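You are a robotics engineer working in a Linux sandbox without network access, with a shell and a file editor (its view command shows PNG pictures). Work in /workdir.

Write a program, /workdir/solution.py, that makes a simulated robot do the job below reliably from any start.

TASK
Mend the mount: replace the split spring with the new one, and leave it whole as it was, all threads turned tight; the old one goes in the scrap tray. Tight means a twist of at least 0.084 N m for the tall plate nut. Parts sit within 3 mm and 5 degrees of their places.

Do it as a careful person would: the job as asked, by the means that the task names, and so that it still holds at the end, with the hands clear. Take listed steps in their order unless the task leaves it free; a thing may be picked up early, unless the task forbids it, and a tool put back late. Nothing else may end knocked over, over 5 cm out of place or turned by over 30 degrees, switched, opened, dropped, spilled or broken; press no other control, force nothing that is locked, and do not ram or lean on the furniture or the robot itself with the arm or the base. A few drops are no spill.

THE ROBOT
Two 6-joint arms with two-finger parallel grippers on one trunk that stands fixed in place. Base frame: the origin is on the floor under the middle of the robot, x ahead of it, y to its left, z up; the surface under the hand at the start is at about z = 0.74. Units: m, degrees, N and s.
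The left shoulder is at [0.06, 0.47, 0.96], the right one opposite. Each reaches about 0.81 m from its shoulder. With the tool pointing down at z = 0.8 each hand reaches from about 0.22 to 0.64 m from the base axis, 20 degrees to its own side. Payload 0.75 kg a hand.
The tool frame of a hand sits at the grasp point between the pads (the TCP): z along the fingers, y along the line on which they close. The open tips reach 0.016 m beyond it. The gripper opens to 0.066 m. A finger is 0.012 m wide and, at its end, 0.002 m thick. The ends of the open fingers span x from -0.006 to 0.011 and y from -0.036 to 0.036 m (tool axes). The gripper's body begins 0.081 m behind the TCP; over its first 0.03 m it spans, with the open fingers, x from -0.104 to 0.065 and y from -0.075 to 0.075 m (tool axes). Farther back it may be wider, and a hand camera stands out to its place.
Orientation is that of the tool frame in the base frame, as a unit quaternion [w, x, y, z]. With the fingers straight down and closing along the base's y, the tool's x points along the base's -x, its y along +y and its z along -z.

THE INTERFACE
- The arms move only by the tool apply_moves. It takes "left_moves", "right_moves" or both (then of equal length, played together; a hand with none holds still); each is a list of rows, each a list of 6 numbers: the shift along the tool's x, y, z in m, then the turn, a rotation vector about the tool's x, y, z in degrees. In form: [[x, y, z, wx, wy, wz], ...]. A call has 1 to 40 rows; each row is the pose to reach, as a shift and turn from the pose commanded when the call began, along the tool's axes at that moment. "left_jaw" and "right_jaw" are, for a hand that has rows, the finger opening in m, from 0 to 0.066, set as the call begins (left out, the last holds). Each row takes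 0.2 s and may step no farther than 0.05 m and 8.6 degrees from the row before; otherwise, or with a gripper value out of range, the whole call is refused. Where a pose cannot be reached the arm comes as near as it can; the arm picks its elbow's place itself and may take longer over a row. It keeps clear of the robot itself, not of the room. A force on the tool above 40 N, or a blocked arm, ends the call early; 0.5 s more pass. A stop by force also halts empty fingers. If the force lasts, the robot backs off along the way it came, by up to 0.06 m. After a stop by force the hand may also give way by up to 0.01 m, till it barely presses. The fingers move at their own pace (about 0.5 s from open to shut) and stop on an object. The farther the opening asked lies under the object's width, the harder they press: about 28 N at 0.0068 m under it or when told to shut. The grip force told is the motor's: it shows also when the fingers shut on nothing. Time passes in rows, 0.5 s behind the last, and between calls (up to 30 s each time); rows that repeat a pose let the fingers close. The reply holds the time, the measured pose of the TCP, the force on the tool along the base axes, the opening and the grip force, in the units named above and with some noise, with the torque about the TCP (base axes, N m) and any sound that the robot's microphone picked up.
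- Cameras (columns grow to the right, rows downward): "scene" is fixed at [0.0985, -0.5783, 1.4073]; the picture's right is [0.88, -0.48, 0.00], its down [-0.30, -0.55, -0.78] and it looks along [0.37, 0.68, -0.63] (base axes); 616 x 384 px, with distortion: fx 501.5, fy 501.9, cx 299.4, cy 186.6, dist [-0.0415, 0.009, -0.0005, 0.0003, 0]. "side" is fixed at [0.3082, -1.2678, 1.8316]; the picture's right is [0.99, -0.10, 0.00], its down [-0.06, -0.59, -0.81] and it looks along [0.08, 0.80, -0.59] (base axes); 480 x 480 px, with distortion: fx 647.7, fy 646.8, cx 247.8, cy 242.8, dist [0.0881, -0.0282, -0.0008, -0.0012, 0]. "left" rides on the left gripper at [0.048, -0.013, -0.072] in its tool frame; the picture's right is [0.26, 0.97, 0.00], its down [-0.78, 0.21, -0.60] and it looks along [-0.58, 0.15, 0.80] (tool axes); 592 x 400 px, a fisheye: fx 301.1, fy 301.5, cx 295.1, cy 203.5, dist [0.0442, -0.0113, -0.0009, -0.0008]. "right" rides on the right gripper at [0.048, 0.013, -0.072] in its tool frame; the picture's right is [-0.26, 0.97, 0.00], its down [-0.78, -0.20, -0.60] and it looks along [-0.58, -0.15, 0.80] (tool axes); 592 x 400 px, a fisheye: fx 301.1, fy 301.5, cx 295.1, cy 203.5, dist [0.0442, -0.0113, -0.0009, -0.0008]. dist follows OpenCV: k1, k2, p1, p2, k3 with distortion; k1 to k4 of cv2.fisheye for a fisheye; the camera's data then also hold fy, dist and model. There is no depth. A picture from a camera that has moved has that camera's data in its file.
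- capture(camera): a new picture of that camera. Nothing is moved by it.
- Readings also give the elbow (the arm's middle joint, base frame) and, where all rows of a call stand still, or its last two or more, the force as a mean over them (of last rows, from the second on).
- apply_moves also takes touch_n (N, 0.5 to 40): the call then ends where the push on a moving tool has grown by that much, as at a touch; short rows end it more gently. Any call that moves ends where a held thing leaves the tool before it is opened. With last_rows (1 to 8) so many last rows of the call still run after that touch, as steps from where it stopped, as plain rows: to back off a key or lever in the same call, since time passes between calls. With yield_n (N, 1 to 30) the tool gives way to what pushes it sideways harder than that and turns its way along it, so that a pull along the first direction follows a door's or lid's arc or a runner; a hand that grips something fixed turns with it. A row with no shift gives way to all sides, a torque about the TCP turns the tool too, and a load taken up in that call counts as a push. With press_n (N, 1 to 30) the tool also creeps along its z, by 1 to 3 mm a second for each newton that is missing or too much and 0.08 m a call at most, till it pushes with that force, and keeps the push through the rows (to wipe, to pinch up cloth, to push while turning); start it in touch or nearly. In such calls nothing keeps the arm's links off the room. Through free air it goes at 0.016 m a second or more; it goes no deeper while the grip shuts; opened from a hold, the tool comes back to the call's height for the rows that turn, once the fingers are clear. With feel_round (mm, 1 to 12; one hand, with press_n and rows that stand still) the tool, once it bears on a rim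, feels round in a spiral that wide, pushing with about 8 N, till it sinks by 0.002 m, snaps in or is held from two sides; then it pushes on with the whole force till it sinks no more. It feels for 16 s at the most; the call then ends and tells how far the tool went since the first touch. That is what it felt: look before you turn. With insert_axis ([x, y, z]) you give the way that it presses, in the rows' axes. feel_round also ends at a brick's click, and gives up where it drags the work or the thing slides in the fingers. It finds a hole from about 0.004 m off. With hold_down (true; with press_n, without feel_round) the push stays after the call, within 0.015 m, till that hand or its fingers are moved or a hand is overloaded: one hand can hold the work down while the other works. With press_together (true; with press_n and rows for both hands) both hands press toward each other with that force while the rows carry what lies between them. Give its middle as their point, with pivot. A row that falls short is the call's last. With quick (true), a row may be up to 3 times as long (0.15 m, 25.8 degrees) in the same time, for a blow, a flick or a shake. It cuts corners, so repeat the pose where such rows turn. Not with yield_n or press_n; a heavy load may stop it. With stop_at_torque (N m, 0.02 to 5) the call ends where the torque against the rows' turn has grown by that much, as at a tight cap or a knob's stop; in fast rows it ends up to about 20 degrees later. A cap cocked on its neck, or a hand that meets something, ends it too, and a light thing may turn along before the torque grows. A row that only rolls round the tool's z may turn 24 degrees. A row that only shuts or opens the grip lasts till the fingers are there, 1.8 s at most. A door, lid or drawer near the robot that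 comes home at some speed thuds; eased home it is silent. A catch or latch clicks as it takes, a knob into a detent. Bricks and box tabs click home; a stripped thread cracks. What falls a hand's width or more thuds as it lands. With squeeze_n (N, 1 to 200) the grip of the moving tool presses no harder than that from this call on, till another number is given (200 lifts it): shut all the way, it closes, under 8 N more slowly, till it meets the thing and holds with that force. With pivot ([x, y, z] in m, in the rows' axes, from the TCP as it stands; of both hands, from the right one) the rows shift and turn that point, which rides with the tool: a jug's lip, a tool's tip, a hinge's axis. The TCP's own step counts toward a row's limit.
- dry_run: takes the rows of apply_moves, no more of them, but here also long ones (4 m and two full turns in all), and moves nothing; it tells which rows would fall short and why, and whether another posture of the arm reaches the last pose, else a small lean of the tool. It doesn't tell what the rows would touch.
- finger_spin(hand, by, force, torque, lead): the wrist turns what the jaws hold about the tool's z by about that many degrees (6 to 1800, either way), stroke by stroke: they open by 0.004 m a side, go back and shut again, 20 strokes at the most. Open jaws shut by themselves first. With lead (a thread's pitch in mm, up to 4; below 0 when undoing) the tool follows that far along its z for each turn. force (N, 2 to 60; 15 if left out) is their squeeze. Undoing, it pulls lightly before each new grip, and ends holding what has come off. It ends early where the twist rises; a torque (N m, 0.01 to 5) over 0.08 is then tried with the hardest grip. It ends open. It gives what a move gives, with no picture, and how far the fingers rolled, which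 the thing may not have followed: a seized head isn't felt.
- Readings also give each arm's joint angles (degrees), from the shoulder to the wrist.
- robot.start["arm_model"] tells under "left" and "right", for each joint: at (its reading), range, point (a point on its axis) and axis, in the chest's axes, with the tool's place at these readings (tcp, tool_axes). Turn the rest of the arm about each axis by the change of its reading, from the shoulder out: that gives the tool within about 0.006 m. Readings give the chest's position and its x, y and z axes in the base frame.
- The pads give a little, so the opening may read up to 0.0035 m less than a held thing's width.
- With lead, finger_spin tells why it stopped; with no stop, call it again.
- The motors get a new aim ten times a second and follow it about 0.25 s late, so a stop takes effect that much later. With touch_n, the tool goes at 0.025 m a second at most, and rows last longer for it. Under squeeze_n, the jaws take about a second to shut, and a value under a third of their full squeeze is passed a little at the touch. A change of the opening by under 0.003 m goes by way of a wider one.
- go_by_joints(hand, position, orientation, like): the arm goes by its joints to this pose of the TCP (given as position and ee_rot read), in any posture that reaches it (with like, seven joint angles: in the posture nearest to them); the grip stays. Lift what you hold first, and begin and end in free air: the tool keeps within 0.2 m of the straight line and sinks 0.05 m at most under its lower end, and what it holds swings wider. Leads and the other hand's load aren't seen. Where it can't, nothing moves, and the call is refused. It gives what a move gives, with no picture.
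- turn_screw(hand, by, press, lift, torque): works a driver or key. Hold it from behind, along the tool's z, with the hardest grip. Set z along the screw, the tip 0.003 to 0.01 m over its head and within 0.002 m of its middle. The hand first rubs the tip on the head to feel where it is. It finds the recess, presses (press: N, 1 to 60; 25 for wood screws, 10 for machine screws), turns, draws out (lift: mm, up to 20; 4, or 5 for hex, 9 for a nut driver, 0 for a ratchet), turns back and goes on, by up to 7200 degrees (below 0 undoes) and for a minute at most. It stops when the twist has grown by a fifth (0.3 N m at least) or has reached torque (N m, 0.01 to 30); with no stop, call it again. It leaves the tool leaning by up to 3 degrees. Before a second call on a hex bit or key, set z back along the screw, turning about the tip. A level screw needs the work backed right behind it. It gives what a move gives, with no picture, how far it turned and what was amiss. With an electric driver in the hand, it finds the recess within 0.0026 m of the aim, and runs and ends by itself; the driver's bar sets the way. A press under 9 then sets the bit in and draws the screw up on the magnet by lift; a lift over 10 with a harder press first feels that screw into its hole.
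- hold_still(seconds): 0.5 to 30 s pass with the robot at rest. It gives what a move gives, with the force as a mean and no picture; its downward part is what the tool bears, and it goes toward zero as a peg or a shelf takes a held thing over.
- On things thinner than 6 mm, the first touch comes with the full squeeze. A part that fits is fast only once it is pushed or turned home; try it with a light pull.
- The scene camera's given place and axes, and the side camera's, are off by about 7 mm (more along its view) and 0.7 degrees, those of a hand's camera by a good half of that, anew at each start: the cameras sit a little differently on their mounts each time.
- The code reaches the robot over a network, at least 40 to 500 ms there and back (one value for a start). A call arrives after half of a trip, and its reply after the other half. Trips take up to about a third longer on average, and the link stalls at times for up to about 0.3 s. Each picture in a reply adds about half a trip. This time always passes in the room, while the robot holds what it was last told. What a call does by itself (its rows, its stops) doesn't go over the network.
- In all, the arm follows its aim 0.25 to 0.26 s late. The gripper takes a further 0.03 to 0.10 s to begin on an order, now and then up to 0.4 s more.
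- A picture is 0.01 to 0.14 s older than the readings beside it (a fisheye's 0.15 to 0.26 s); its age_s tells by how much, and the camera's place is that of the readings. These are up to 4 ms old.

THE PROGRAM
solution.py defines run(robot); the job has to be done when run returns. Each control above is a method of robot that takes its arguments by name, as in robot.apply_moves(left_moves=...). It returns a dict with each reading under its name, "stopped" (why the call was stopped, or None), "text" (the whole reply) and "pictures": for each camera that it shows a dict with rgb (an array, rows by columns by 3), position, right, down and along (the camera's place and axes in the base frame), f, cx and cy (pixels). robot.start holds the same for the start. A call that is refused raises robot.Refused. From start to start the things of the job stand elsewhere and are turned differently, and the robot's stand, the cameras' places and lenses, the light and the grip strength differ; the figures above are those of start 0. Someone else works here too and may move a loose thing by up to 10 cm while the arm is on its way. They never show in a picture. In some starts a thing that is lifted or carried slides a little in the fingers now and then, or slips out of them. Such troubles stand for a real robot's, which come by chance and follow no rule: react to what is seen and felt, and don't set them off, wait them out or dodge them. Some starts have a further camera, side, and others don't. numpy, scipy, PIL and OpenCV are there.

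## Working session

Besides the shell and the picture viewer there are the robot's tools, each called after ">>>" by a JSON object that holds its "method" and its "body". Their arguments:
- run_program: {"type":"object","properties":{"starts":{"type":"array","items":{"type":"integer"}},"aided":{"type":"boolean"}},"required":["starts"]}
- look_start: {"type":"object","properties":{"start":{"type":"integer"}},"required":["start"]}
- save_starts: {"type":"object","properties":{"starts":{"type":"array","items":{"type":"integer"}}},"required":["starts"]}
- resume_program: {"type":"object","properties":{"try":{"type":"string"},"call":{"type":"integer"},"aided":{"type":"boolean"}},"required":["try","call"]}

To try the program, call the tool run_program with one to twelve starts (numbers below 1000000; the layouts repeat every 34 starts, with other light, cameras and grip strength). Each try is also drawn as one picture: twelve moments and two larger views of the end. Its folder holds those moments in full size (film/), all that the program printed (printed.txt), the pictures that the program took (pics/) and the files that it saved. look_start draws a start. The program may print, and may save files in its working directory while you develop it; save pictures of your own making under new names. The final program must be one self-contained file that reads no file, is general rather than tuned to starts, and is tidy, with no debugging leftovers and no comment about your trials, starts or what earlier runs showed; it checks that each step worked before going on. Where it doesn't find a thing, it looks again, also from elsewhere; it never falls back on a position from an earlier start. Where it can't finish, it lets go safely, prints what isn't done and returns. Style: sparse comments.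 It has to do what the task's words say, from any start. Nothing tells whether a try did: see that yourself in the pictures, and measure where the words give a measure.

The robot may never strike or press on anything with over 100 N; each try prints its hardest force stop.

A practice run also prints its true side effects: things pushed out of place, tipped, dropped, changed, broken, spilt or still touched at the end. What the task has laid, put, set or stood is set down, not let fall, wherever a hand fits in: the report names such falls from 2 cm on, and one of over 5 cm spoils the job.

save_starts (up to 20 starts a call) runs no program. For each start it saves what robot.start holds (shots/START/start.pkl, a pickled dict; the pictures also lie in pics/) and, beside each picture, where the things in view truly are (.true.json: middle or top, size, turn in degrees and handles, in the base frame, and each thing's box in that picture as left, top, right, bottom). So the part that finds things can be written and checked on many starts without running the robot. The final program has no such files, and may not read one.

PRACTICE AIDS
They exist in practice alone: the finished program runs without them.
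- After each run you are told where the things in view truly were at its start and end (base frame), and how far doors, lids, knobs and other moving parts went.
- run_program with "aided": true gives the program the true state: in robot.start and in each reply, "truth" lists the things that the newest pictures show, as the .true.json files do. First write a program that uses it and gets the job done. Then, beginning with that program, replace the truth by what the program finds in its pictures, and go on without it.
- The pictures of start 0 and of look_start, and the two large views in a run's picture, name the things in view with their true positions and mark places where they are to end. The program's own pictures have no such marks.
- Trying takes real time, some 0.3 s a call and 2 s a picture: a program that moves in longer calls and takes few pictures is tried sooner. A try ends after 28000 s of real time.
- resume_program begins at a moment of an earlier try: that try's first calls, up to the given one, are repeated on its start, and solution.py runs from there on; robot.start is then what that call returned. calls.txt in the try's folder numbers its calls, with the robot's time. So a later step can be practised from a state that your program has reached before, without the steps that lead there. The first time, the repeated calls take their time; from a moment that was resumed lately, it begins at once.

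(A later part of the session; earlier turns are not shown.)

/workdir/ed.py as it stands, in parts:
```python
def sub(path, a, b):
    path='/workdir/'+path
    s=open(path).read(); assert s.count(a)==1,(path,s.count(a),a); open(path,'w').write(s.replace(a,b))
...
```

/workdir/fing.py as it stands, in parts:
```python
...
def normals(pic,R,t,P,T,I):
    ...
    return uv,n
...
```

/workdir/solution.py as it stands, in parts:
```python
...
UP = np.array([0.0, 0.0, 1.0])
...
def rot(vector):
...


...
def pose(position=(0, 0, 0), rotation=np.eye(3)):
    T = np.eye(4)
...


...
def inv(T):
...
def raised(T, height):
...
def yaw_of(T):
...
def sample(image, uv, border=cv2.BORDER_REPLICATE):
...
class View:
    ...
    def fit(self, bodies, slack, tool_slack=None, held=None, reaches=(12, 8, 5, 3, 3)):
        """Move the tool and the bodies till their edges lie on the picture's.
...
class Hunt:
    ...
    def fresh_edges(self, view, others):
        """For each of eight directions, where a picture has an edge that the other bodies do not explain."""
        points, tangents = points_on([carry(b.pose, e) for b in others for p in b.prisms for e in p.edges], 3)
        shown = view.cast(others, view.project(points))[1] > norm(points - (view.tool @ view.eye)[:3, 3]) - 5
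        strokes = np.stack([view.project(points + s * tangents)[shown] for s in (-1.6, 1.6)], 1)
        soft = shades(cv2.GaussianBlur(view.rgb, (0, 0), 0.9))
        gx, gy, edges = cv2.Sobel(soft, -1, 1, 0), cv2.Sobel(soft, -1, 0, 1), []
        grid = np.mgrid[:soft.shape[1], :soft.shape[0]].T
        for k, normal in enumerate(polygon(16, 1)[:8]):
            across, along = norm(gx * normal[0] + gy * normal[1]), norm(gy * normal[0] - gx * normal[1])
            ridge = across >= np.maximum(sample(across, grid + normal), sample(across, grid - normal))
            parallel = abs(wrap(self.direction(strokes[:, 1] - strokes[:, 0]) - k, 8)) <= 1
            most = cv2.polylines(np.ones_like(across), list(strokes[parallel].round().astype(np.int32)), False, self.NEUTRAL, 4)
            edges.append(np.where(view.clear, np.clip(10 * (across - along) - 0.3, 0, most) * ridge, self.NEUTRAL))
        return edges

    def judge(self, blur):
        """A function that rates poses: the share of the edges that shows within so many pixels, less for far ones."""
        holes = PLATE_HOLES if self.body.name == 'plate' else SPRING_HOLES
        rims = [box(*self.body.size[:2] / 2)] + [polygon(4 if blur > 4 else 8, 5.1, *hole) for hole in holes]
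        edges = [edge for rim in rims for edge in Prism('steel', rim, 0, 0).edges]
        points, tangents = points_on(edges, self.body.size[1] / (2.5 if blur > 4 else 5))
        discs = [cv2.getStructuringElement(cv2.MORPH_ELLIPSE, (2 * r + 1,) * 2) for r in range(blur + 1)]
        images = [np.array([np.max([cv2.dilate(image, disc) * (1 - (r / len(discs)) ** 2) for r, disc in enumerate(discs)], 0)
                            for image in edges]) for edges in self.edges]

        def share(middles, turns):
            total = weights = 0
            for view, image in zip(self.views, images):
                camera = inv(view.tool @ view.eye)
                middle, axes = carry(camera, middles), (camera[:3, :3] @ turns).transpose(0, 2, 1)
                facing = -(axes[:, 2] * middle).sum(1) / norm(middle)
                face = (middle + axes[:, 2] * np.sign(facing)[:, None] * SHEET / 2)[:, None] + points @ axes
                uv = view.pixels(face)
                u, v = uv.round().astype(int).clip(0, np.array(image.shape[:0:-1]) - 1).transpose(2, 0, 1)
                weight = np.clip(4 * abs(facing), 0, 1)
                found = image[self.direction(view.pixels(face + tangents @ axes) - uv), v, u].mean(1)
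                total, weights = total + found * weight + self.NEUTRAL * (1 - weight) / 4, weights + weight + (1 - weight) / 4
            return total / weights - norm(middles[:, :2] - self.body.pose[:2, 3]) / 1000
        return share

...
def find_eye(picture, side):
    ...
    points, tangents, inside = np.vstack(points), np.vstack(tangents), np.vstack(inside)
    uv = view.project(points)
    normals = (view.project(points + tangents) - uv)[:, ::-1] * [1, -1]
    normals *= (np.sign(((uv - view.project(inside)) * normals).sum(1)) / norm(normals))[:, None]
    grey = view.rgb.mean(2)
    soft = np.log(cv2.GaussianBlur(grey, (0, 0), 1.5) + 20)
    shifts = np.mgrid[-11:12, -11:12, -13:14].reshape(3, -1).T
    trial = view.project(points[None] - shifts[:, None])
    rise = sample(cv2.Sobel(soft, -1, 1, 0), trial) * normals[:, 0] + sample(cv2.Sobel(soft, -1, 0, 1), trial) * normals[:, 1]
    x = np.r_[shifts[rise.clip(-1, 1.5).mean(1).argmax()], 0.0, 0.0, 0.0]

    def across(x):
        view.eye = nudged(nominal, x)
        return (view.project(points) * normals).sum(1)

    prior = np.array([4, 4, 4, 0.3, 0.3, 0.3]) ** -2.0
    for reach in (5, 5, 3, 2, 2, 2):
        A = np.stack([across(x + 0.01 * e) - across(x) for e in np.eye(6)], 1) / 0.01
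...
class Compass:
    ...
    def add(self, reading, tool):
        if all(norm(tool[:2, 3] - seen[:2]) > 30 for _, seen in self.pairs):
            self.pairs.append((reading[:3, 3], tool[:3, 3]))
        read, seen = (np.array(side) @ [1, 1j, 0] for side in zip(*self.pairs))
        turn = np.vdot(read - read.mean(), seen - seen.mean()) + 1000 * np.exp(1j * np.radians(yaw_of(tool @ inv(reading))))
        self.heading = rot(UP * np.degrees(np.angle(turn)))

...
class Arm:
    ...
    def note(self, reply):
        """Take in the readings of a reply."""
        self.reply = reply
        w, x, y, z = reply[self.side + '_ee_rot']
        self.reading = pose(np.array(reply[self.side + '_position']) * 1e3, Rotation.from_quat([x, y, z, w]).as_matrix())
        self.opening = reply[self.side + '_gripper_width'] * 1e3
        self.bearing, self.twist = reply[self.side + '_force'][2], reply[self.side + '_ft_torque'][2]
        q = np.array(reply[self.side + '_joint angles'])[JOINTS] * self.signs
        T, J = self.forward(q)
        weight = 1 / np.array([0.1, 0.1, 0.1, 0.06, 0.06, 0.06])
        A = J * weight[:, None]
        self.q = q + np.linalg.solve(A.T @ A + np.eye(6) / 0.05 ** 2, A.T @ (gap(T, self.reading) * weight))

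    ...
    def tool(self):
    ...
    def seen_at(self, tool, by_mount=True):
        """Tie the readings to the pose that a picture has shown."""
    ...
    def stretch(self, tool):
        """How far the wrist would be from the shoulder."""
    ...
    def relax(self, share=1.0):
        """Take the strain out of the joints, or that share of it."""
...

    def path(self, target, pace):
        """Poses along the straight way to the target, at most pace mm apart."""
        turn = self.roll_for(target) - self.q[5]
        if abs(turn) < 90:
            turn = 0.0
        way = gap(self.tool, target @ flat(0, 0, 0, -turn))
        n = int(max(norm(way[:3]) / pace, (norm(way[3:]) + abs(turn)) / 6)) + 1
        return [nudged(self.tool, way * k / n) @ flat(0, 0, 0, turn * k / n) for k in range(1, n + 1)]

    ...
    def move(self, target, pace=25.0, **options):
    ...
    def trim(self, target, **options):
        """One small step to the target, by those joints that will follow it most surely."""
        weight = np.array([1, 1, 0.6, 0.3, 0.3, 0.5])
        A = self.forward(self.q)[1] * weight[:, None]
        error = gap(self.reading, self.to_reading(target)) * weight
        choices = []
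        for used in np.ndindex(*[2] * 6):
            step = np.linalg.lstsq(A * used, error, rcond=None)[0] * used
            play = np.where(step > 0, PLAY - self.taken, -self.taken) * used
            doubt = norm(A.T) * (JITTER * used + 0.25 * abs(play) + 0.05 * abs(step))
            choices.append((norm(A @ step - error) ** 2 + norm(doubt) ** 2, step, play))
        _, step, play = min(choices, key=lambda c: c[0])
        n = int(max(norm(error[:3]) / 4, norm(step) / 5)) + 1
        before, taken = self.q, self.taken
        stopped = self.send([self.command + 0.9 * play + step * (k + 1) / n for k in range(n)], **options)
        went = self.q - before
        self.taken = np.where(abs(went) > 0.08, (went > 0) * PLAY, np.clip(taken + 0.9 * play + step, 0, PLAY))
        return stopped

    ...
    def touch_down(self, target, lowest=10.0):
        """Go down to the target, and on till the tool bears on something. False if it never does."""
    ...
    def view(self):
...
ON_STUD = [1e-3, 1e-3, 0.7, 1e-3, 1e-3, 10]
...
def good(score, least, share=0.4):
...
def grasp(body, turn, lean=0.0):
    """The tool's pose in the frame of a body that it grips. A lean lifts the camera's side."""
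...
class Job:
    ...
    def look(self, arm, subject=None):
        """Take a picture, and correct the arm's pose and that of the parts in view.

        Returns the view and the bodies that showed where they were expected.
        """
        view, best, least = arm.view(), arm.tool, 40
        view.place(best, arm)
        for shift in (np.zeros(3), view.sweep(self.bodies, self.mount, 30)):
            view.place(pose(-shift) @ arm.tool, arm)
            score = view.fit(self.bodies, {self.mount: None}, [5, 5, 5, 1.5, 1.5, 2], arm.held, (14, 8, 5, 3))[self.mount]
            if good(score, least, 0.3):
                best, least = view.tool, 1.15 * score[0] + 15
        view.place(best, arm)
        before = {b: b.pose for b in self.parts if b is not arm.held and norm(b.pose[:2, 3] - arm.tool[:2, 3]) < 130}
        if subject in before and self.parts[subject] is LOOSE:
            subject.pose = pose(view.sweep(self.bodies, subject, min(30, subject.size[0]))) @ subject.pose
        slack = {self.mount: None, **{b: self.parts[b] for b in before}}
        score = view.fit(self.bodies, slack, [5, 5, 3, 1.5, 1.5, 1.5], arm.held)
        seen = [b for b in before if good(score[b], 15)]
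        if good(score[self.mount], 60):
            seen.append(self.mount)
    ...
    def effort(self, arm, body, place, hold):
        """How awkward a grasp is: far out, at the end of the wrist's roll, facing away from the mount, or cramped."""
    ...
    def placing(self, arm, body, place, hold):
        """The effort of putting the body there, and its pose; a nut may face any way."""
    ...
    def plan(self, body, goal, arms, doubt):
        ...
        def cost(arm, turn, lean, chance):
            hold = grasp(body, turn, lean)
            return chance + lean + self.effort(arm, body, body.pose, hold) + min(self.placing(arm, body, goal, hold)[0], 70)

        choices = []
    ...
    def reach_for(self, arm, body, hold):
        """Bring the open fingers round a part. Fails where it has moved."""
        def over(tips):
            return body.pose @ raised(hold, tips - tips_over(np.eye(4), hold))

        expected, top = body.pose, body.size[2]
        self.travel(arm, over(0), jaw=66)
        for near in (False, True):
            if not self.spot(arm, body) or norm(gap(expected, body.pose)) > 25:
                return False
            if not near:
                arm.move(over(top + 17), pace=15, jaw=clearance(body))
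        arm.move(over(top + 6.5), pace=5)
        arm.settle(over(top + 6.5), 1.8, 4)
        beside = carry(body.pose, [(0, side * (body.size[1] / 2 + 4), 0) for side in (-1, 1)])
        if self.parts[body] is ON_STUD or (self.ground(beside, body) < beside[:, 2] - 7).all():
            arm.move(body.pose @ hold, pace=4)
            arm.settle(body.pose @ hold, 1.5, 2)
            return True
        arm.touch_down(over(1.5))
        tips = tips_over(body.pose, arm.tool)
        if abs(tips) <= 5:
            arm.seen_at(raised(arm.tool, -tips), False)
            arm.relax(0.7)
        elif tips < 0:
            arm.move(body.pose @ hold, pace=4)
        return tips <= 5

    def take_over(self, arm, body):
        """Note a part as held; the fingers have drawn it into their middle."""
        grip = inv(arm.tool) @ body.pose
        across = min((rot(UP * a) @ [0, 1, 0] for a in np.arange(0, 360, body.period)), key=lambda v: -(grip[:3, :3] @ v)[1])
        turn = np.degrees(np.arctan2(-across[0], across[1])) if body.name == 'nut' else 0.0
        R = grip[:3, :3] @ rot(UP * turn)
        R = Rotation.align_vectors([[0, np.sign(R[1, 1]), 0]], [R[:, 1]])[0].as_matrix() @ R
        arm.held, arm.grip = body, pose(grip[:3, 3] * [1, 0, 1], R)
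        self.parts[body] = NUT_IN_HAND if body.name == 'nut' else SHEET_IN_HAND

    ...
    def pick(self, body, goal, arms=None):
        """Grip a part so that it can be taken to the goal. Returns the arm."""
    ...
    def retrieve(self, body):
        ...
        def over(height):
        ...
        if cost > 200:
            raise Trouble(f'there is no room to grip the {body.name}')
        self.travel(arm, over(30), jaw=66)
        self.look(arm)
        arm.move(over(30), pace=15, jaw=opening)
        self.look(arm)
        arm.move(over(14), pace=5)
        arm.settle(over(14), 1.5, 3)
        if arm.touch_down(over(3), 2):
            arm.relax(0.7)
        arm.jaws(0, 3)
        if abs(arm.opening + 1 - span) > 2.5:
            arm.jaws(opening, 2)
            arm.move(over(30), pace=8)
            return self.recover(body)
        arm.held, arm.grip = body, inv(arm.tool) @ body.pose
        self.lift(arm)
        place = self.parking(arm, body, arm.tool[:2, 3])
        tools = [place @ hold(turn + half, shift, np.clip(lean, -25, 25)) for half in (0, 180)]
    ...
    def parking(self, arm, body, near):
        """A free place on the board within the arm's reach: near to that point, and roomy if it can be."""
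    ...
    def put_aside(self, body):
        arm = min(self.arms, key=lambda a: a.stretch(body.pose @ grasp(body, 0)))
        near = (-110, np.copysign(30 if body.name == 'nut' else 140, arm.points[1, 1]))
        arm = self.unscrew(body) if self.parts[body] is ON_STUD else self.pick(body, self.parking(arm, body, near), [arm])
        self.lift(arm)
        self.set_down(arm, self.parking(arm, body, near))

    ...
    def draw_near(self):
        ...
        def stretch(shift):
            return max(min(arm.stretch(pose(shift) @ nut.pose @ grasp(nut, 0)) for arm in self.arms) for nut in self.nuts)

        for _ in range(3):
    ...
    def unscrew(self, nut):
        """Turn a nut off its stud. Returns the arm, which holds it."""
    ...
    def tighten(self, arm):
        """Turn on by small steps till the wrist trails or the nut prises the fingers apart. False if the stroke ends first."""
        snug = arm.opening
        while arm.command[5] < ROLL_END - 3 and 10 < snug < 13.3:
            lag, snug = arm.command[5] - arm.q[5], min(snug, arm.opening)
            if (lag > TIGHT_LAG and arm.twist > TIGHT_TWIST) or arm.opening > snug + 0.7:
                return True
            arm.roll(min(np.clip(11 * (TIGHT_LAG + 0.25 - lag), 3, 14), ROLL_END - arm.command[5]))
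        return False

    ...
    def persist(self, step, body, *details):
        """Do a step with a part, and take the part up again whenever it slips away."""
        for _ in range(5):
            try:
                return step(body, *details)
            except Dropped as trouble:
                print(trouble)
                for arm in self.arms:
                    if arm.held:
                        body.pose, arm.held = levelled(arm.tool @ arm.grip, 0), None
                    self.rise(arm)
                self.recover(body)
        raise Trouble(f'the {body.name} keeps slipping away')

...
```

```bash
cd /workdir && cat ed.py && cat > e13.py <<'E'
from ed import *
sub(A, '''    def path(self, target, pace):
''', '''    def ease_off(self):
        """Stop pressing on what the fingertips have touched, but stay as low."""
        low = self.tool
        self.relax(0.7)
        if self.tool[2, 3] > low[2, 3] + 2:
            self.move(raised(low, 0.5), pace=3)

    def path(self, target, pace):
''')
sub(J, '''            arm.seen_at(raised(arm.tool, -tips), False)
            arm.relax(0.7)
''', '''            arm.seen_at(raised(arm.tool, -tips), False)
            arm.ease_off()
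''')
sub(J, '''        if arm.touch_down(over(3), 2):
            arm.relax(0.7)
''', '''        if arm.touch_down(over(3), 2):
            arm.ease_off()
''')
sub(J, '''        """Do a step with a part, and take the part up again whenever it slips away."""
        for _ in range(5):''', '''        """Do a step with a part, and take the part up again whenever it slips away."""
        for _ in range(8):''')
sub(J, '''        """Turn on by small steps till the wrist trails or the nut prises the fingers apart. False if the stroke ends first."""
''', '''        """Turn on by small steps till the wrist trails or the nut prises the fingers apart.

        False if the stroke ends first.
        """
''')
sub(J, 'or arm.opening > snug + 0.7:', 'or arm.opening > min(snug + 0.7, 13.5):')
sub(J, '''            score = view.fit(self.bodies, {self.mount: None}, [5, 5, 5, 1.5, 1.5, 2], arm.held, (14, 8, 5, 3))[self.mount]
            if good(score, least, 0.3):
                best, least = view.tool, 1.15 * score[0] + 15
''', '''            score = view.fit(self.bodies, {self.mount: None}, [5, 5, 5, 1.5, 1.5, 2], arm.held, (14, 8, 5, 3))
            if good(score[self.mount], least, 0.3):
                best, least = view.tool, 1.15 * score[self.mount][0] + 15
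''')
sub(J, '''            return chance + lean + self.effort(arm, body, body.pose, hold) + min(self.placing(arm, body, goal, hold)[0], 70)
''', '''            taking, placing = self.effort(arm, body, body.pose, hold), self.placing(arm, body, goal, hold)[0]
            return chance + lean + taking + min(placing, 70)
''')
sub(J, '''        across = min((rot(UP * a) @ [0, 1, 0] for a in np.arange(0, 360, body.period)), key=lambda v: -(grip[:3, :3] @ v)[1])
''', '''        sides = [rot(UP * a) @ [0, 1, 0] for a in np.arange(0, 360, body.period)]
        across = max(sides, key=lambda side: (grip[:3, :3] @ side)[1])
''')
sub(J, '''        arm = self.unscrew(body) if self.parts[body] is ON_STUD else self.pick(body, self.parking(arm, body, near), [arm])
''', '''        if self.parts[body] is ON_STUD:
            arm = self.unscrew(body)
        else:
            self.pick(body, self.parking(arm, body, near), [arm])
''')
sub(J, '''            return max(min(arm.stretch(pose(shift) @ nut.pose @ grasp(nut, 0)) for arm in self.arms) for nut in self.nuts)
''', '''            tools = [pose(shift) @ nut.pose @ grasp(nut, 0) for nut in self.nuts]
            return max(min(arm.stretch(tool) for arm in self.arms) for tool in tools)
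''')
sub(A, '''        turn = np.vdot(read - read.mean(), seen - seen.mean()) + 1000 * np.exp(1j * np.radians(yaw_of(tool @ inv(reading))))
''', '''        by_wrist = np.exp(1j * np.radians(yaw_of(tool @ inv(reading))))
        turn = np.vdot(read - read.mean(), seen - seen.mean()) + 1000 * by_wrist
''')
sub(A, '''        self.reading = pose(np.array(reply[self.side + '_position']) * 1e3, Rotation.from_quat([x, y, z, w]).as_matrix())
''', '''        position = np.array(reply[self.side + '_position']) * 1e3
        self.reading = pose(position, Rotation.from_quat([x, y, z, w]).as_matrix())
''')
sub(V, '''            most = cv2.polylines(np.ones_like(across), list(strokes[parallel].round().astype(np.int32)), False, self.NEUTRAL, 4)
''', '''            explained = list(strokes[parallel].round().astype(np.int32))
            most = cv2.polylines(np.ones_like(across), explained, False, self.NEUTRAL, 4)
''')
sub(V, '''        images = [np.array([np.max([cv2.dilate(image, disc) * (1 - (r / len(discs)) ** 2) for r, disc in enumerate(discs)], 0)
                            for image in edges]) for edges in self.edges]
''', '''        fades = 1 - np.linspace(0, 1, len(discs), endpoint=False, dtype=np.float32) ** 2
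        images = [np.array([np.max([cv2.dilate(image, disc) * fade for disc, fade in zip(discs, fades)], 0)
                            for image in edges]) for edges in self.edges]
''')
sub(V, '''                total, weights = total + found * weight + self.NEUTRAL * (1 - weight) / 4, weights + weight + (1 - weight) / 4
''', '''                total = total + found * weight + self.NEUTRAL * (1 - weight) / 4
                weights = weights + weight + (1 - weight) / 4
''')
sub(V, '''    rise = sample(cv2.Sobel(soft, -1, 1, 0), trial) * normals[:, 0] + sample(cv2.Sobel(soft, -1, 0, 1), trial) * normals[:, 1]
''', '''    gx, gy = cv2.Sobel(soft, -1, 1, 0), cv2.Sobel(soft, -1, 0, 1)
    rise = sample(gx, trial) * normals[:, 0] + sample(gy, trial) * normals[:, 1]
''')
E
python e13.py && python lint.py && diff -r old/src022 src | grep -c '^[<>]'; cat src/*.py > solution.py; python -c "import solution"; grep -n "open(\|pickle\|imwrite\|truth\|start [0-9]" solution.py
```

```text
def sub(path, a, b):
    path='/workdir/'+path
    s=open(path).read(); assert s.count(a)==1,(path,s.count(a),a); open(path,'w').write(s.replace(a,b))
def between(path, a, b, new):
    path='/workdir/'+path
    s=open(path).read(); assert s.count(a)==1,(path,s.count(a),a); i=s.index(a); j=s.index(b,i); open(path,'w').write(s[:i]+new+s[j:])
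J='src/e_job.py'; A='src/d_arm.py'; V='src/c_vision.py'; M='src/b_model.py'; G='src/a_geometry.py'
undefined set()
124 for arm, turn, part, lean in product(self.arms, (0, 90, 180, 270), (0,
1647
58
```

```bash
cd /workdir && cat > e14.py <<'E'
from ed import *
sub(J, '''        choices = []
        for arm, turn, part, lean in product(self.arms, (0, 90, 180, 270), (0, -0.2, 0.2, -0.38, 0.38), range(-90, 91, 15)):
            run, span = body.size[[1, 0]] if turn % 180 else body.size[:2]
            shift, opening = part * run, min(66.0, span + 10)
''', '''        choices, parts = [], (0, -0.2, 0.2, -0.38, 0.38)
        for arm, turn, part, lean in product(self.arms, range(0, 360, 90), parts, range(-90, 91, 15)):
            length, span = body.size[[1, 0]] if turn % 180 else body.size[:2]
            shift, opening = part * length, min(66.0, span + 10)
''')
E
python e14.py && python lint.py; cat src/*.py > solution.py; python -c "
import solution, numpy as np
n=5; print(1 - np.linspace(0, 1, n, endpoint=False, dtype=np.float32) ** 2, [1-(r/n)**2 for r in range(n)])"; mkdir -p old/src023 && cp src/*.py old/src023/; diff -r old/src022 src; md5sum solution.py
```

```text
undefined set()
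1647
[1.         0.96       0.84       0.64       0.35999995] [1.0, 0.96, 0.84, 0.64, 0.3599999999999999]
diff -r old/src022/c_vision.py src/c_vision.py
264c264,265
<             most = cv2.polylines(np.ones_like(across), list(strokes[parallel].round().astype(np.int32)), False, self.NEUTRAL, 4)
---
>             explained = list(strokes[parallel].round().astype(np.int32))
>             most = cv2.polylines(np.ones_like(across), explained, False, self.NEUTRAL, 4)
275c276,277
<         images = [np.array([np.max([cv2.dilate(image, disc) * (1 - (r / len(discs)) ** 2) for r, disc in enumerate(discs)], 0)
---
>         fades = 1 - np.linspace(0, 1, len(discs), endpoint=False, dtype=np.float32) ** 2
>         images = [np.array([np.max([cv2.dilate(image, disc) * fade for disc, fade in zip(discs, fades)], 0)
289c291,292
<                 total, weights = total + found * weight + self.NEUTRAL * (1 - weight) / 4, weights + weight + (1 - weight) / 4
---
>                 total = total + found * weight + self.NEUTRAL * (1 - weight) / 4
>                 weights = weights + weight + (1 - weight) / 4
348c351,352
<     rise = sample(cv2.Sobel(soft, -1, 1, 0), trial) * normals[:, 0] + sample(cv2.Sobel(soft, -1, 0, 1), trial) * normals[:, 1]
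---
>     gx, gy = cv2.Sobel(soft, -1, 1, 0), cv2.Sobel(soft, -1, 0, 1)
>     rise = sample(gx, trial) * normals[:, 0] + sample(gy, trial) * normals[:, 1]
diff -r old/src022/d_arm.py src/d_arm.py
21c21,22
<         turn = np.vdot(read - read.mean(), seen - seen.mean()) + 1000 * np.exp(1j * np.radians(yaw_of(tool @ inv(reading))))
---
>         by_wrist = np.exp(1j * np.radians(yaw_of(tool @ inv(reading))))
>         turn = np.vdot(read - read.mean(), seen - seen.mean()) + 1000 * by_wrist
77c78,79
<         self.reading = pose(np.array(reply[self.side + '_position']) * 1e3, Rotation.from_quat([x, y, z, w]).as_matrix())
---
>         position = np.array(reply[self.side + '_position']) * 1e3
>         self.reading = pose(position, Rotation.from_quat([x, y, z, w]).as_matrix())
154a157,163
> 
>     def ease_off(self):
>         """Stop pressing on what the fingertips have touched, but stay as low."""
>         low = self.tool
>         self.relax(0.7)
>         if self.tool[2, 3] > low[2, 3] + 2:
>             self.move(raised(low, 0.5), pace=3)
diff -r old/src022/e_job.py src/e_job.py
150,152c150,152
<             score = view.fit(self.bodies, {self.mount: None}, [5, 5, 5, 1.5, 1.5, 2], arm.held, (14, 8, 5, 3))[self.mount]
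<             if good(score, least, 0.3):
<                 best, least = view.tool, 1.15 * score[0] + 15
---
>             score = view.fit(self.bodies, {self.mount: None}, [5, 5, 5, 1.5, 1.5, 2], arm.held, (14, 8, 5, 3))
>             if good(score[self.mount], least, 0.3):
>                 best, least = view.tool, 1.15 * score[self.mount][0] + 15
355c355,356
<             return chance + lean + self.effort(arm, body, body.pose, hold) + min(self.placing(arm, body, goal, hold)[0], 70)
---
>             taking, placing = self.effort(arm, body, body.pose, hold), self.placing(arm, body, goal, hold)[0]
>             return chance + lean + taking + min(placing, 70)
387c388
<             arm.relax(0.7)
---
>             arm.ease_off()
395c396,397
<         across = min((rot(UP * a) @ [0, 1, 0] for a in np.arange(0, 360, body.period)), key=lambda v: -(grip[:3, :3] @ v)[1])
---
>         sides = [rot(UP * a) @ [0, 1, 0] for a in np.arange(0, 360, body.period)]
>         across = max(sides, key=lambda side: (grip[:3, :3] @ side)[1])
434,437c436,439
<         choices = []
<         for arm, turn, part, lean in product(self.arms, (0, 90, 180, 270), (0, -0.2, 0.2, -0.38, 0.38), range(-90, 91, 15)):
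<             run, span = body.size[[1, 0]] if turn % 180 else body.size[:2]
<             shift, opening = part * run, min(66.0, span + 10)
---
>         choices, parts = [], (0, -0.2, 0.2, -0.38, 0.38)
>         for arm, turn, part, lean in product(self.arms, range(0, 360, 90), parts, range(-90, 91, 15)):
>             length, span = body.size[[1, 0]] if turn % 180 else body.size[:2]
>             shift, opening = part * length, min(66.0, span + 10)
451c453
<             arm.relax(0.7)
---
>             arm.ease_off()
523c525,528
<         arm = self.unscrew(body) if self.parts[body] is ON_STUD else self.pick(body, self.parking(arm, body, near), [arm])
---
>         if self.parts[body] is ON_STUD:
>             arm = self.unscrew(body)
>         else:
>             self.pick(body, self.parking(arm, body, near), [arm])
568c573,574
<             return max(min(arm.stretch(pose(shift) @ nut.pose @ grasp(nut, 0)) for arm in self.arms) for nut in self.nuts)
---
>             tools = [pose(shift) @ nut.pose @ grasp(nut, 0) for nut in self.nuts]
>             return max(min(arm.stretch(tool) for arm in self.arms) for tool in tools)
664c670,673
<         """Turn on by small steps till the wrist trails or the nut prises the fingers apart. False if the stroke ends first."""
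---
>         """Turn on by small steps till the wrist trails or the nut prises the fingers apart.
> 
>         False if the stroke ends first.
>         """
668c677
<             if (lag > TIGHT_LAG and arm.twist > TIGHT_TWIST) or arm.opening > snug + 0.7:
---
>             if (lag > TIGHT_LAG and arm.twist > TIGHT_TWIST) or arm.opening > min(snug + 0.7, 13.5):
739c748
<         for _ in range(5):
---
>         for _ in range(8):
468fa54a02acf079011872b718c7f744  solution.py
```

>>> {"method": "run_program", "body": {"starts": [140,143,145,147,148,150,151,156,160,161,166,169]}}

```text
start 140: the program ran to its end; ended at 1332 s after 779 calls; force stops 0; side effects: none; picture: runs/023_start140/film.png
truly, at the start (base frame, m): spring middle [0.54, -0.22, 0.763], turned -90.0 degrees; thick clamp plate middle [0.445, 0.066, 0.806], turned -90.0 degrees; thick clamp plate middle [0.445, -0.026, 0.806], turned -90.0 degrees; tall plate nut middle [0.425, 0.066, 0.814], turned -90.0 degrees; tall plate nut middle [0.465, 0.066, 0.814], turned -90.0 degrees; tall plate nut middle [0.425, -0.026, 0.814], turned -90.0 degrees; tall plate nut middle [0.465, -0.026, 0.814], turned -90.0 degrees; split spring middle [0.445, 0.02, 0.8], turned -90.0 degrees; scrap top [0.42, 0.27, 0.755], turned -90.0 degrees; rocker spring mount middle [0.445, 0.02, 0.784], turned -90.0 degrees; scrap tray middle [0.42, 0.27, 0.765], turned -90.0 degrees; spring job board middle [0.46, 0.02, 0.75], turned -90.0 degrees
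truly, at the end (base frame, m): spring middle [0.438, 0.027, 0.8], turned -88.0 degrees; thick clamp plate middle [0.437, 0.073, 0.806], turned -87.0 degrees; thick clamp plate middle [0.439, -0.019, 0.806], turned -88.0 degrees; tall plate nut middle [0.416, 0.072, 0.814], turned 65.0 degrees; tall plate nut middle [0.456, 0.073, 0.814], turned 10.0 degrees; tall plate nut middle [0.419, -0.02, 0.814], turned 51.0 degrees; tall plate nut middle [0.459, -0.019, 0.814], turned 46.0 degrees; split spring middle [0.421, 0.271, 0.758], turned -90.0 degrees; scrap top [0.42, 0.27, 0.755], turned -90.0 degrees; scrap tray middle [0.42, 0.27, 0.765], turned -90.0 degrees; rocker spring mount middle [0.437, 0.027, 0.784], turned -88.0 degrees; spring job board middle [0.46, 0.02, 0.75], turned -90.0 degrees

start 143: the program ran to its end; ended at 1189 s after 731 calls; force stops 0; side effects: none; picture: runs/023_start143/film.png
truly, at the start (base frame, m): spring middle [0.54, -0.17, 0.763], turned -90.0 degrees; thick clamp plate middle [0.445, 0.116, 0.806], turned -90.0 degrees; thick clamp plate middle [0.445, 0.024, 0.806], turned -90.0 degrees; tall plate nut middle [0.425, 0.116, 0.814], turned -90.0 degrees; tall plate nut middle [0.465, 0.116, 0.814], turned -90.0 degrees; tall plate nut middle [0.425, 0.024, 0.814], turned -90.0 degrees; tall plate nut middle [0.465, 0.024, 0.814], turned -90.0 degrees; split spring middle [0.445, 0.07, 0.8], turned -90.0 degrees; scrap top [0.42, 0.32, 0.755], turned -90.0 degrees; scrap tray middle [0.42, 0.32, 0.765], turned -90.0 degrees; rocker spring mount middle [0.445, 0.07, 0.784], turned -90.0 degrees; spring job board middle [0.46, 0.07, 0.75], turned -90.0 degrees
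truly, at the end (base frame, m): spring middle [0.439, 0.073, 0.8], turned -89.0 degrees; thick clamp plate middle [0.439, 0.118, 0.806], turned -89.0 degrees; thick clamp plate middle [0.439, 0.026, 0.806], turned -87.0 degrees; tall plate nut middle [0.418, 0.118, 0.814], turned 20.0 degrees; tall plate nut middle [0.458, 0.119, 0.814], turned 19.0 degrees; tall plate nut middle [0.419, 0.026, 0.814], turned 69.0 degrees; tall plate nut middle [0.459, 0.027, 0.814], turned 70.0 degrees; split spring middle [0.421, 0.32, 0.758], turned -90.0 degrees; scrap top [0.42, 0.32, 0.755], turned -90.0 degrees; scrap tray middle [0.42, 0.32, 0.765], turned -90.0 degrees; rocker spring mount middle [0.439, 0.072, 0.784], turned -89.0 degrees; spring job board middle [0.46, 0.07, 0.75], turned -90.0 degrees

start 145: the program ran to its end; ended at 1236 s after 718 calls; force stops 0; side effects: none; picture: runs/023_start145/film.png
truly, at the start (base frame, m): spring middle [0.54, -0.22, 0.763], turned -90.0 degrees; thick clamp plate middle [0.445, 0.066, 0.806], turned -90.0 degrees; thick clamp plate middle [0.445, -0.026, 0.806], turned -90.0 degrees; tall plate nut middle [0.425, 0.066, 0.814], turned -90.0 degrees; tall plate nut middle [0.465, 0.066, 0.814], turned -90.0 degrees; tall plate nut middle [0.425, -0.026, 0.814], turned -90.0 degrees; tall plate nut middle [0.465, -0.026, 0.814], turned -90.0 degrees; split spring middle [0.445, 0.02, 0.8], turned -90.0 degrees; scrap top [0.42, 0.27, 0.755], turned -90.0 degrees; scrap tray middle [0.42, 0.27, 0.765], turned -90.0 degrees; rocker spring mount middle [0.445, 0.02, 0.784], turned -90.0 degrees; spring job board middle [0.46, 0.02, 0.75], turned -90.0 degrees
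truly, at the end (base frame, m): spring middle [0.44, 0.02, 0.8], turned -91.0 degrees; thick clamp plate middle [0.441, 0.065, 0.806], turned -91.0 degrees; thick clamp plate middle [0.439, -0.026, 0.806], turned -91.0 degrees; tall plate nut middle [0.42, 0.066, 0.814], turned 68.0 degrees; tall plate nut middle [0.46, 0.065, 0.814], turned 72.0 degrees; tall plate nut middle [0.419, -0.026, 0.814], turned 43.0 degrees; tall plate nut middle [0.459, -0.027, 0.814], turned 41.0 degrees; split spring middle [0.421, 0.27, 0.758], turned -90.0 degrees; scrap top [0.42, 0.27, 0.755], turned -90.0 degrees; scrap tray middle [0.42, 0.27, 0.765], turned -90.0 degrees; rocker spring mount middle [0.439, 0.02, 0.784], turned -91.0 degrees; spring job board middle [0.46, 0.02, 0.75], turned -90.0 degrees

start 147: the program ran to its end; ended at 1382 s after 801 calls; force stops 0; side effects: none; picture: runs/023_start147/film.png
truly, at the start (base frame, m): spring middle [0.54, -0.22, 0.763], turned -90.0 degrees; thick clamp plate middle [0.445, 0.066, 0.806], turned -90.0 degrees; thick clamp plate middle [0.445, -0.026, 0.806], turned -90.0 degrees; tall plate nut middle [0.425, 0.066, 0.814], turned -90.0 degrees; tall plate nut middle [0.465, 0.066, 0.814], turned -90.0 degrees; tall plate nut middle [0.425, -0.026, 0.814], turned -90.0 degrees; tall plate nut middle [0.465, -0.026, 0.814], turned -90.0 degrees; split spring middle [0.445, 0.02, 0.8], turned -90.0 degrees; scrap top [0.42, 0.27, 0.755], turned -90.0 degrees; rocker spring mount middle [0.445, 0.02, 0.784], turned -90.0 degrees; scrap tray middle [0.42, 0.27, 0.765], turned -90.0 degrees; spring job board middle [0.46, 0.02, 0.75], turned -90.0 degrees
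truly, at the end (base frame, m): spring middle [0.434, 0.02, 0.8], turned -91.0 degrees; thick clamp plate middle [0.435, 0.065, 0.806], turned -91.0 degrees; thick clamp plate middle [0.433, -0.026, 0.806], turned -91.0 degrees; tall plate nut middle [0.415, 0.066, 0.814], turned 67.0 degrees; tall plate nut middle [0.454, 0.065, 0.814], turned 70.0 degrees; tall plate nut middle [0.413, -0.026, 0.814], turned 49.0 degrees; tall plate nut middle [0.453, -0.027, 0.814], turned 48.0 degrees; split spring middle [0.42, 0.268, 0.758], turned -90.0 degrees; scrap top [0.42, 0.27, 0.755], turned -90.0 degrees; scrap tray middle [0.42, 0.27, 0.765], turned -90.0 degrees; rocker spring mount middle [0.434, 0.019, 0.784], turned -91.0 degrees; spring job board middle [0.46, 0.02, 0.75], turned -90.0 degrees
the new spring slipped out of the fingers

start 148: the program ran to its end; ended at 1301 s after 783 calls; force stops 0; side effects: none; picture: runs/023_start148/film.png
truly, at the start (base frame, m): spring middle [0.54, -0.22, 0.763], turned -90.0 degrees; thick clamp plate middle [0.445, 0.066, 0.806], turned -90.0 degrees; thick clamp plate middle [0.445, -0.026, 0.806], turned -90.0 degrees; tall plate nut middle [0.425, 0.066, 0.814], turned -90.0 degrees; tall plate nut middle [0.465, 0.066, 0.814], turned -90.0 degrees; tall plate nut middle [0.425, -0.026, 0.814], turned -90.0 degrees; tall plate nut middle [0.465, -0.026, 0.814], turned -90.0 degrees; split spring middle [0.445, 0.02, 0.8], turned -90.0 degrees; scrap top [0.42, 0.27, 0.755], turned -90.0 degrees; rocker spring mount middle [0.445, 0.02, 0.784], turned -90.0 degrees; scrap tray middle [0.42, 0.27, 0.765], turned -90.0 degrees; spring job board middle [0.46, 0.02, 0.75], turned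 -90.0 degrees
truly, at the end (base frame, m): spring middle [0.428, 0.02, 0.8], turned -91.0 degrees; thick clamp plate middle [0.428, 0.065, 0.806], turned -92.0 degrees; thick clamp plate middle [0.426, -0.026, 0.806], turned -91.0 degrees; tall plate nut middle [0.408, 0.066, 0.814], turned 61.0 degrees; tall plate nut middle [0.448, 0.065, 0.814], turned 7.0 degrees; tall plate nut middle [0.406, -0.026, 0.814], turned 45.0 degrees; tall plate nut middle [0.446, -0.027, 0.814], turned 41.0 degrees; split spring middle [0.421, 0.27, 0.758], turned -90.0 degrees; scrap top [0.42, 0.27, 0.755], turned -90.0 degrees; scrap tray middle [0.42, 0.27, 0.765], turned -90.0 degrees; rocker spring mount middle [0.427, 0.019, 0.784], turned -91.0 degrees; spring job board middle [0.46, 0.02, 0.75], turned -90.0 degrees

start 150: the program ran to its end; ended at 1119 s after 711 calls; force stops 0; side effects: none; picture: runs/023_start150/film.png
truly, at the start (base frame, m): spring middle [0.49, -0.22, 0.763], turned -90.0 degrees; thick clamp plate middle [0.395, 0.066, 0.806], turned -90.0 degrees; thick clamp plate middle [0.395, -0.026, 0.806], turned -90.0 degrees; tall plate nut middle [0.375, 0.066, 0.814], turned -90.0 degrees; tall plate nut middle [0.415, 0.066, 0.814], turned -90.0 degrees; tall plate nut middle [0.375, -0.026, 0.814], turned -90.0 degrees; tall plate nut middle [0.415, -0.026, 0.814], turned -90.0 degrees; split spring middle [0.395, 0.02, 0.8], turned -90.0 degrees; scrap top [0.37, 0.27, 0.755], turned -90.0 degrees; rocker spring mount middle [0.395, 0.02, 0.784], turned -90.0 degrees; scrap tray middle [0.37, 0.27, 0.765], turned -90.0 degrees; spring job board middle [0.41, 0.02, 0.75], turned -90.0 degrees; spring leaflet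 middle [0.704, 0.102, 0.873], turned -88.0 degrees
truly, at the end (base frame, m): spring middle [0.388, 0.019, 0.8], turned -91.0 degrees; thick clamp plate middle [0.389, 0.065, 0.806], turned -91.0 degrees; thick clamp plate middle [0.388, -0.028, 0.806], turned -89.0 degrees; tall plate nut middle [0.368, 0.065, 0.814], turned 8.0 degrees; tall plate nut middle [0.408, 0.064, 0.814], turned 10.0 degrees; tall plate nut middle [0.367, -0.027, 0.814], turned 48.0 degrees; tall plate nut middle [0.407, -0.028, 0.814], turned 43.0 degrees; split spring middle [0.372, 0.27, 0.758], turned -90.0 degrees; scrap top [0.37, 0.27, 0.755], turned -90.0 degrees; scrap tray middle [0.37, 0.27, 0.765], turned -90.0 degrees; rocker spring mount middle [0.388, 0.018, 0.784], turned -91.0 degrees; spring job board middle [0.41, 0.02, 0.75], turned -90.0 degrees

start 151: the program ran to its end; ended at 1480 s after 815 calls; force stops 0; side effects: none; picture: runs/023_start151/film.png
truly, at the start (base frame, m): spring middle [0.54, -0.22, 0.763], turned -90.0 degrees; thick clamp plate middle [0.445, 0.066, 0.806], turned -90.0 degrees; thick clamp plate middle [0.445, -0.026, 0.806], turned -90.0 degrees; tall plate nut middle [0.425, 0.066, 0.814], turned -90.0 degrees; tall plate nut middle [0.465, 0.066, 0.814], turned -90.0 degrees; tall plate nut middle [0.425, -0.026, 0.814], turned -90.0 degrees; tall plate nut middle [0.465, -0.026, 0.814], turned -90.0 degrees; split spring middle [0.445, 0.02, 0.8], turned -90.0 degrees; scrap top [0.42, 0.27, 0.755], turned -90.0 degrees; rocker spring mount middle [0.445, 0.02, 0.784], turned -90.0 degrees; scrap tray middle [0.42, 0.27, 0.765], turned -90.0 degrees; spring job board middle [0.46, 0.02, 0.75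], turned -90.0 degrees
truly, at the end (base frame, m): spring middle [0.437, 0.024, 0.8], turned -89.0 degrees; thick clamp plate middle [0.435, 0.07, 0.806], turned -90.0 degrees; thick clamp plate middle [0.438, -0.022, 0.806], turned -90.0 degrees; tall plate nut middle [0.416, 0.069, 0.814], turned 73.0 degrees; tall plate nut middle [0.456, 0.07, 0.814], turned 12.0 degrees; tall plate nut middle [0.417, -0.023, 0.814], turned 50.0 degrees; tall plate nut middle [0.457, -0.022, 0.814], turned 49.0 degrees; split spring middle [0.423, 0.271, 0.758], turned -89.0 degrees; scrap top [0.42, 0.27, 0.755], turned -90.0 degrees; scrap tray middle [0.42, 0.27, 0.765], turned -90.0 degrees; rocker spring mount middle [0.437, 0.024, 0.784], turned -89.0 degrees; spring job board middle [0.46, 0.02, 0.75], turned -90.0 degrees
the plate slipped out of the fingers

start 156: the program ran to its end; ended at 1121 s after 679 calls; force stops 0; side effects: none; picture: runs/023_start156/film.png
truly, at the start (base frame, m): spring middle [0.49, -0.17, 0.763], turned -90.0 degrees; thick clamp plate middle [0.395, 0.116, 0.806], turned -90.0 degrees; thick clamp plate middle [0.395, 0.024, 0.806], turned -90.0 degrees; tall plate nut middle [0.375, 0.116, 0.814], turned -90.0 degrees; tall plate nut middle [0.415, 0.116, 0.814], turned -90.0 degrees; tall plate nut middle [0.375, 0.024, 0.814], turned -90.0 degrees; tall plate nut middle [0.415, 0.024, 0.814], turned -90.0 degrees; split spring middle [0.395, 0.07, 0.8], turned -90.0 degrees; scrap top [0.37, 0.32, 0.755], turned -90.0 degrees; rocker spring mount middle [0.395, 0.07, 0.784], turned -90.0 degrees; scrap tray middle [0.37, 0.32, 0.765], turned -90.0 degrees; spring job board middle [0.41, 0.07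, 0.75], turned -90.0 degrees; spring leaflet middle [0.727, 0.079, 0.873], turned -93.0 degrees
truly, at the end (base frame, m): spring middle [0.389, 0.076, 0.8], turned -89.0 degrees; thick clamp plate middle [0.388, 0.122, 0.806], turned -89.0 degrees; thick clamp plate middle [0.39, 0.029, 0.806], turned -89.0 degrees; tall plate nut middle [0.367, 0.121, 0.814], turned 68.0 degrees; tall plate nut middle [0.407, 0.121, 0.814], turned 5.0 degrees; tall plate nut middle [0.369, 0.029, 0.814], turned 56.0 degrees; tall plate nut middle [0.409, 0.029, 0.814], turned 62.0 degrees; split spring middle [0.371, 0.326, 0.758], turned -89.0 degrees; scrap top [0.371, 0.32, 0.755], turned -90.0 degrees; scrap tray middle [0.371, 0.32, 0.765], turned -90.0 degrees; rocker spring mount middle [0.388, 0.075, 0.784], turned -89.0 degrees; spring job board middle [0.41, 0.07, 0.75], turned -90.0 degrees

start 160: the program ran to its end; ended at 1277 s after 749 calls; force stops 0; side effects: none; picture: runs/023_start160/film.png
truly, at the start (base frame, m): spring middle [0.54, -0.22, 0.763], turned -90.0 degrees; thick clamp plate middle [0.445, 0.066, 0.806], turned -90.0 degrees; thick clamp plate middle [0.445, -0.026, 0.806], turned -90.0 degrees; tall plate nut middle [0.425, 0.066, 0.814], turned -90.0 degrees; tall plate nut middle [0.465, 0.066, 0.814], turned -90.0 degrees; tall plate nut middle [0.425, -0.026, 0.814], turned -90.0 degrees; tall plate nut middle [0.465, -0.026, 0.814], turned -90.0 degrees; split spring middle [0.445, 0.02, 0.8], turned -90.0 degrees; scrap top [0.42, 0.27, 0.755], turned -90.0 degrees; rocker spring mount middle [0.445, 0.02, 0.784], turned -90.0 degrees; spring job board middle [0.46, 0.02, 0.75], turned -90.0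 degrees; scrap tray middle [0.42, 0.27, 0.765], turned -90.0 degrees; spring leaflet middle [0.782, -0.085, 0.873], turned -83.0 degrees
truly, at the end (base frame, m): spring middle [0.44, 0.021, 0.8], turned -92.0 degrees; thick clamp plate middle [0.441, 0.066, 0.806], turned -92.0 degrees; thick clamp plate middle [0.438, -0.025, 0.806], turned -91.0 degrees; tall plate nut middle [0.421, 0.067, 0.814], turned 9.0 degrees; tall plate nut middle [0.461, 0.065, 0.814], turned 71.0 degrees; tall plate nut middle [0.418, -0.025, 0.814], turned 49.0 degrees; tall plate nut middle [0.458, -0.027, 0.814], turned 42.0 degrees; split spring middle [0.421, 0.27, 0.758], turned -90.0 degrees; scrap top [0.42, 0.27, 0.755], turned -90.0 degrees; scrap tray middle [0.42, 0.27, 0.765], turned -90.0 degrees; rocker spring mount middle [0.439, 0.02, 0.784], turned -92.0 degrees; spring job board middle [0.46, 0.02, 0.75], turned -90.0 degrees

start 161: the program ran to its end; ended at 1452 s after 803 calls; force stops 0; side effects: none; picture: runs/023_start161/film.png
truly, at the start (base frame, m): spring middle [0.54, -0.12, 0.763], turned -90.0 degrees; thick clamp plate middle [0.445, 0.166, 0.806], turned -90.0 degrees; thick clamp plate middle [0.445, 0.074, 0.806], turned -90.0 degrees; tall plate nut middle [0.425, 0.166, 0.814], turned -90.0 degrees; tall plate nut middle [0.465, 0.166, 0.814], turned -90.0 degrees; tall plate nut middle [0.425, 0.074, 0.814], turned -90.0 degrees; tall plate nut middle [0.465, 0.074, 0.814], turned -90.0 degrees; split spring middle [0.445, 0.12, 0.8], turned -90.0 degrees; scrap top [0.42, 0.37, 0.755], turned -90.0 degrees; rocker spring mount middle [0.445, 0.12, 0.784], turned -90.0 degrees; scrap tray middle [0.42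, 0.37, 0.765], turned -90.0 degrees; spring job board middle [0.46, 0.12, 0.75], turned -90.0 degrees
truly, at the end (base frame, m): spring middle [0.439, 0.122, 0.8], turned -90.0 degrees; thick clamp plate middle [0.439, 0.169, 0.806], turned -90.0 degrees; thick clamp plate middle [0.439, 0.078, 0.806], turned -90.0 degrees; tall plate nut middle [0.419, 0.169, 0.814], turned 78.0 degrees; tall plate nut middle [0.459, 0.169, 0.814], turned 75.0 degrees; tall plate nut middle [0.419, 0.077, 0.814], turned 69.0 degrees; tall plate nut middle [0.459, 0.077, 0.814], turned -138.0 degrees; split spring middle [0.42, 0.372, 0.758], turned -90.0 degrees; scrap top [0.42, 0.37, 0.755], turned -90.0 degrees; scrap tray middle [0.42, 0.37, 0.765], turned -90.0 degrees; rocker spring mount middle [0.439, 0.123, 0.784], turned -90.0 degrees; spring job board middle [0.46, 0.12, 0.75], turned -90.0 degrees

start 166: the program ran to its end; ended at 1403 s after 861 calls; force stops 0; side effects: none; picture: runs/023_start166/film.png
truly, at the start (base frame, m): spring middle [0.54, -0.22, 0.763], turned -90.0 degrees; thick clamp plate middle [0.445, 0.066, 0.806], turned -90.0 degrees; thick clamp plate middle [0.445, -0.026, 0.806], turned -90.0 degrees; tall plate nut middle [0.425, 0.066, 0.814], turned -90.0 degrees; tall plate nut middle [0.465, 0.066, 0.814], turned -90.0 degrees; tall plate nut middle [0.425, -0.026, 0.814], turned -90.0 degrees; tall plate nut middle [0.465, -0.026, 0.814], turned -90.0 degrees; split spring middle [0.445, 0.02, 0.8], turned -90.0 degrees; scrap top [0.42, 0.27, 0.755], turned -90.0 degrees; scrap tray middle [0.42, 0.27, 0.765], turned -90.0 degrees; rocker spring mount middle [0.445, 0.02, 0.784], turned -90.0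 degrees; spring job board middle [0.46, 0.02, 0.75], turned -90.0 degrees
truly, at the end (base frame, m): spring middle [0.437, 0.013, 0.8], turned -93.0 degrees; thick clamp plate middle [0.438, 0.058, 0.806], turned -93.0 degrees; thick clamp plate middle [0.435, -0.033, 0.806], turned -93.0 degrees; tall plate nut middle [0.418, 0.059, 0.814], turned 52.0 degrees; tall plate nut middle [0.458, 0.058, 0.814], turned 13.0 degrees; tall plate nut middle [0.414, -0.032, 0.814], turned 33.0 degrees; tall plate nut middle [0.454, -0.034, 0.814], turned 102.0 degrees; split spring middle [0.421, 0.271, 0.758], turned -90.0 degrees; scrap top [0.42, 0.27, 0.755], turned -90.0 degrees; scrap tray middle [0.42, 0.27, 0.765], turned -90.0 degrees; rocker spring mount middle [0.436, 0.013, 0.784], turned -93.0 degrees; spring job board middle [0.46, 0.02, 0.75], turned -90.0 degrees
the new spring slipped out of the fingers

start 169: the program ran to its end; ended at 1153 s after 710 calls; force stops 0; side effects: none; picture: runs/023_start169/film.png
truly, at the start (base frame, m): spring middle [0.49, -0.12, 0.763], turned -90.0 degrees; thick clamp plate middle [0.395, 0.166, 0.806], turned -90.0 degrees; thick clamp plate middle [0.395, 0.074, 0.806], turned -90.0 degrees; tall plate nut middle [0.375, 0.166, 0.814], turned -90.0 degrees; tall plate nut middle [0.415, 0.166, 0.814], turned -90.0 degrees; tall plate nut middle [0.375, 0.074, 0.814], turned -90.0 degrees; tall plate nut middle [0.415, 0.074, 0.814], turned -90.0 degrees; split spring middle [0.395, 0.12, 0.8], turned -90.0 degrees; scrap top [0.37, 0.37, 0.755], turned -90.0 degrees; rocker spring mount middle [0.395, 0.12, 0.784], turned -90.0 degrees; spring job board middle [0.41, 0.12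, 0.75], turned -90.0 degrees; scrap tray middle [0.37, 0.37, 0.765], turned -90.0 degrees; spring leaflet middle [0.741, 0.091, 0.873], turned -93.0 degrees
truly, at the end (base frame, m): spring middle [0.389, 0.126, 0.8], turned -90.0 degrees; thick clamp plate middle [0.389, 0.171, 0.806], turned -90.0 degrees; thick clamp plate middle [0.389, 0.08, 0.806], turned -90.0 degrees; tall plate nut middle [0.368, 0.172, 0.814], turned 27.0 degrees; tall plate nut middle [0.408, 0.172, 0.814], turned 81.0 degrees; tall plate nut middle [0.368, 0.08, 0.814], turned 63.0 degrees; tall plate nut middle [0.408, 0.08, 0.814], turned 68.0 degrees; split spring middle [0.37, 0.372, 0.758], turned -90.0 degrees; scrap top [0.37, 0.37, 0.755], turned -90.0 degrees; scrap tray middle [0.37, 0.37, 0.765], turned -90.0 degrees; rocker spring mount middle [0.388, 0.126, 0.784], turned -90.0 degrees; spring job board middle [0.41, 0.12, 0.75], turned -90.0 degrees
```

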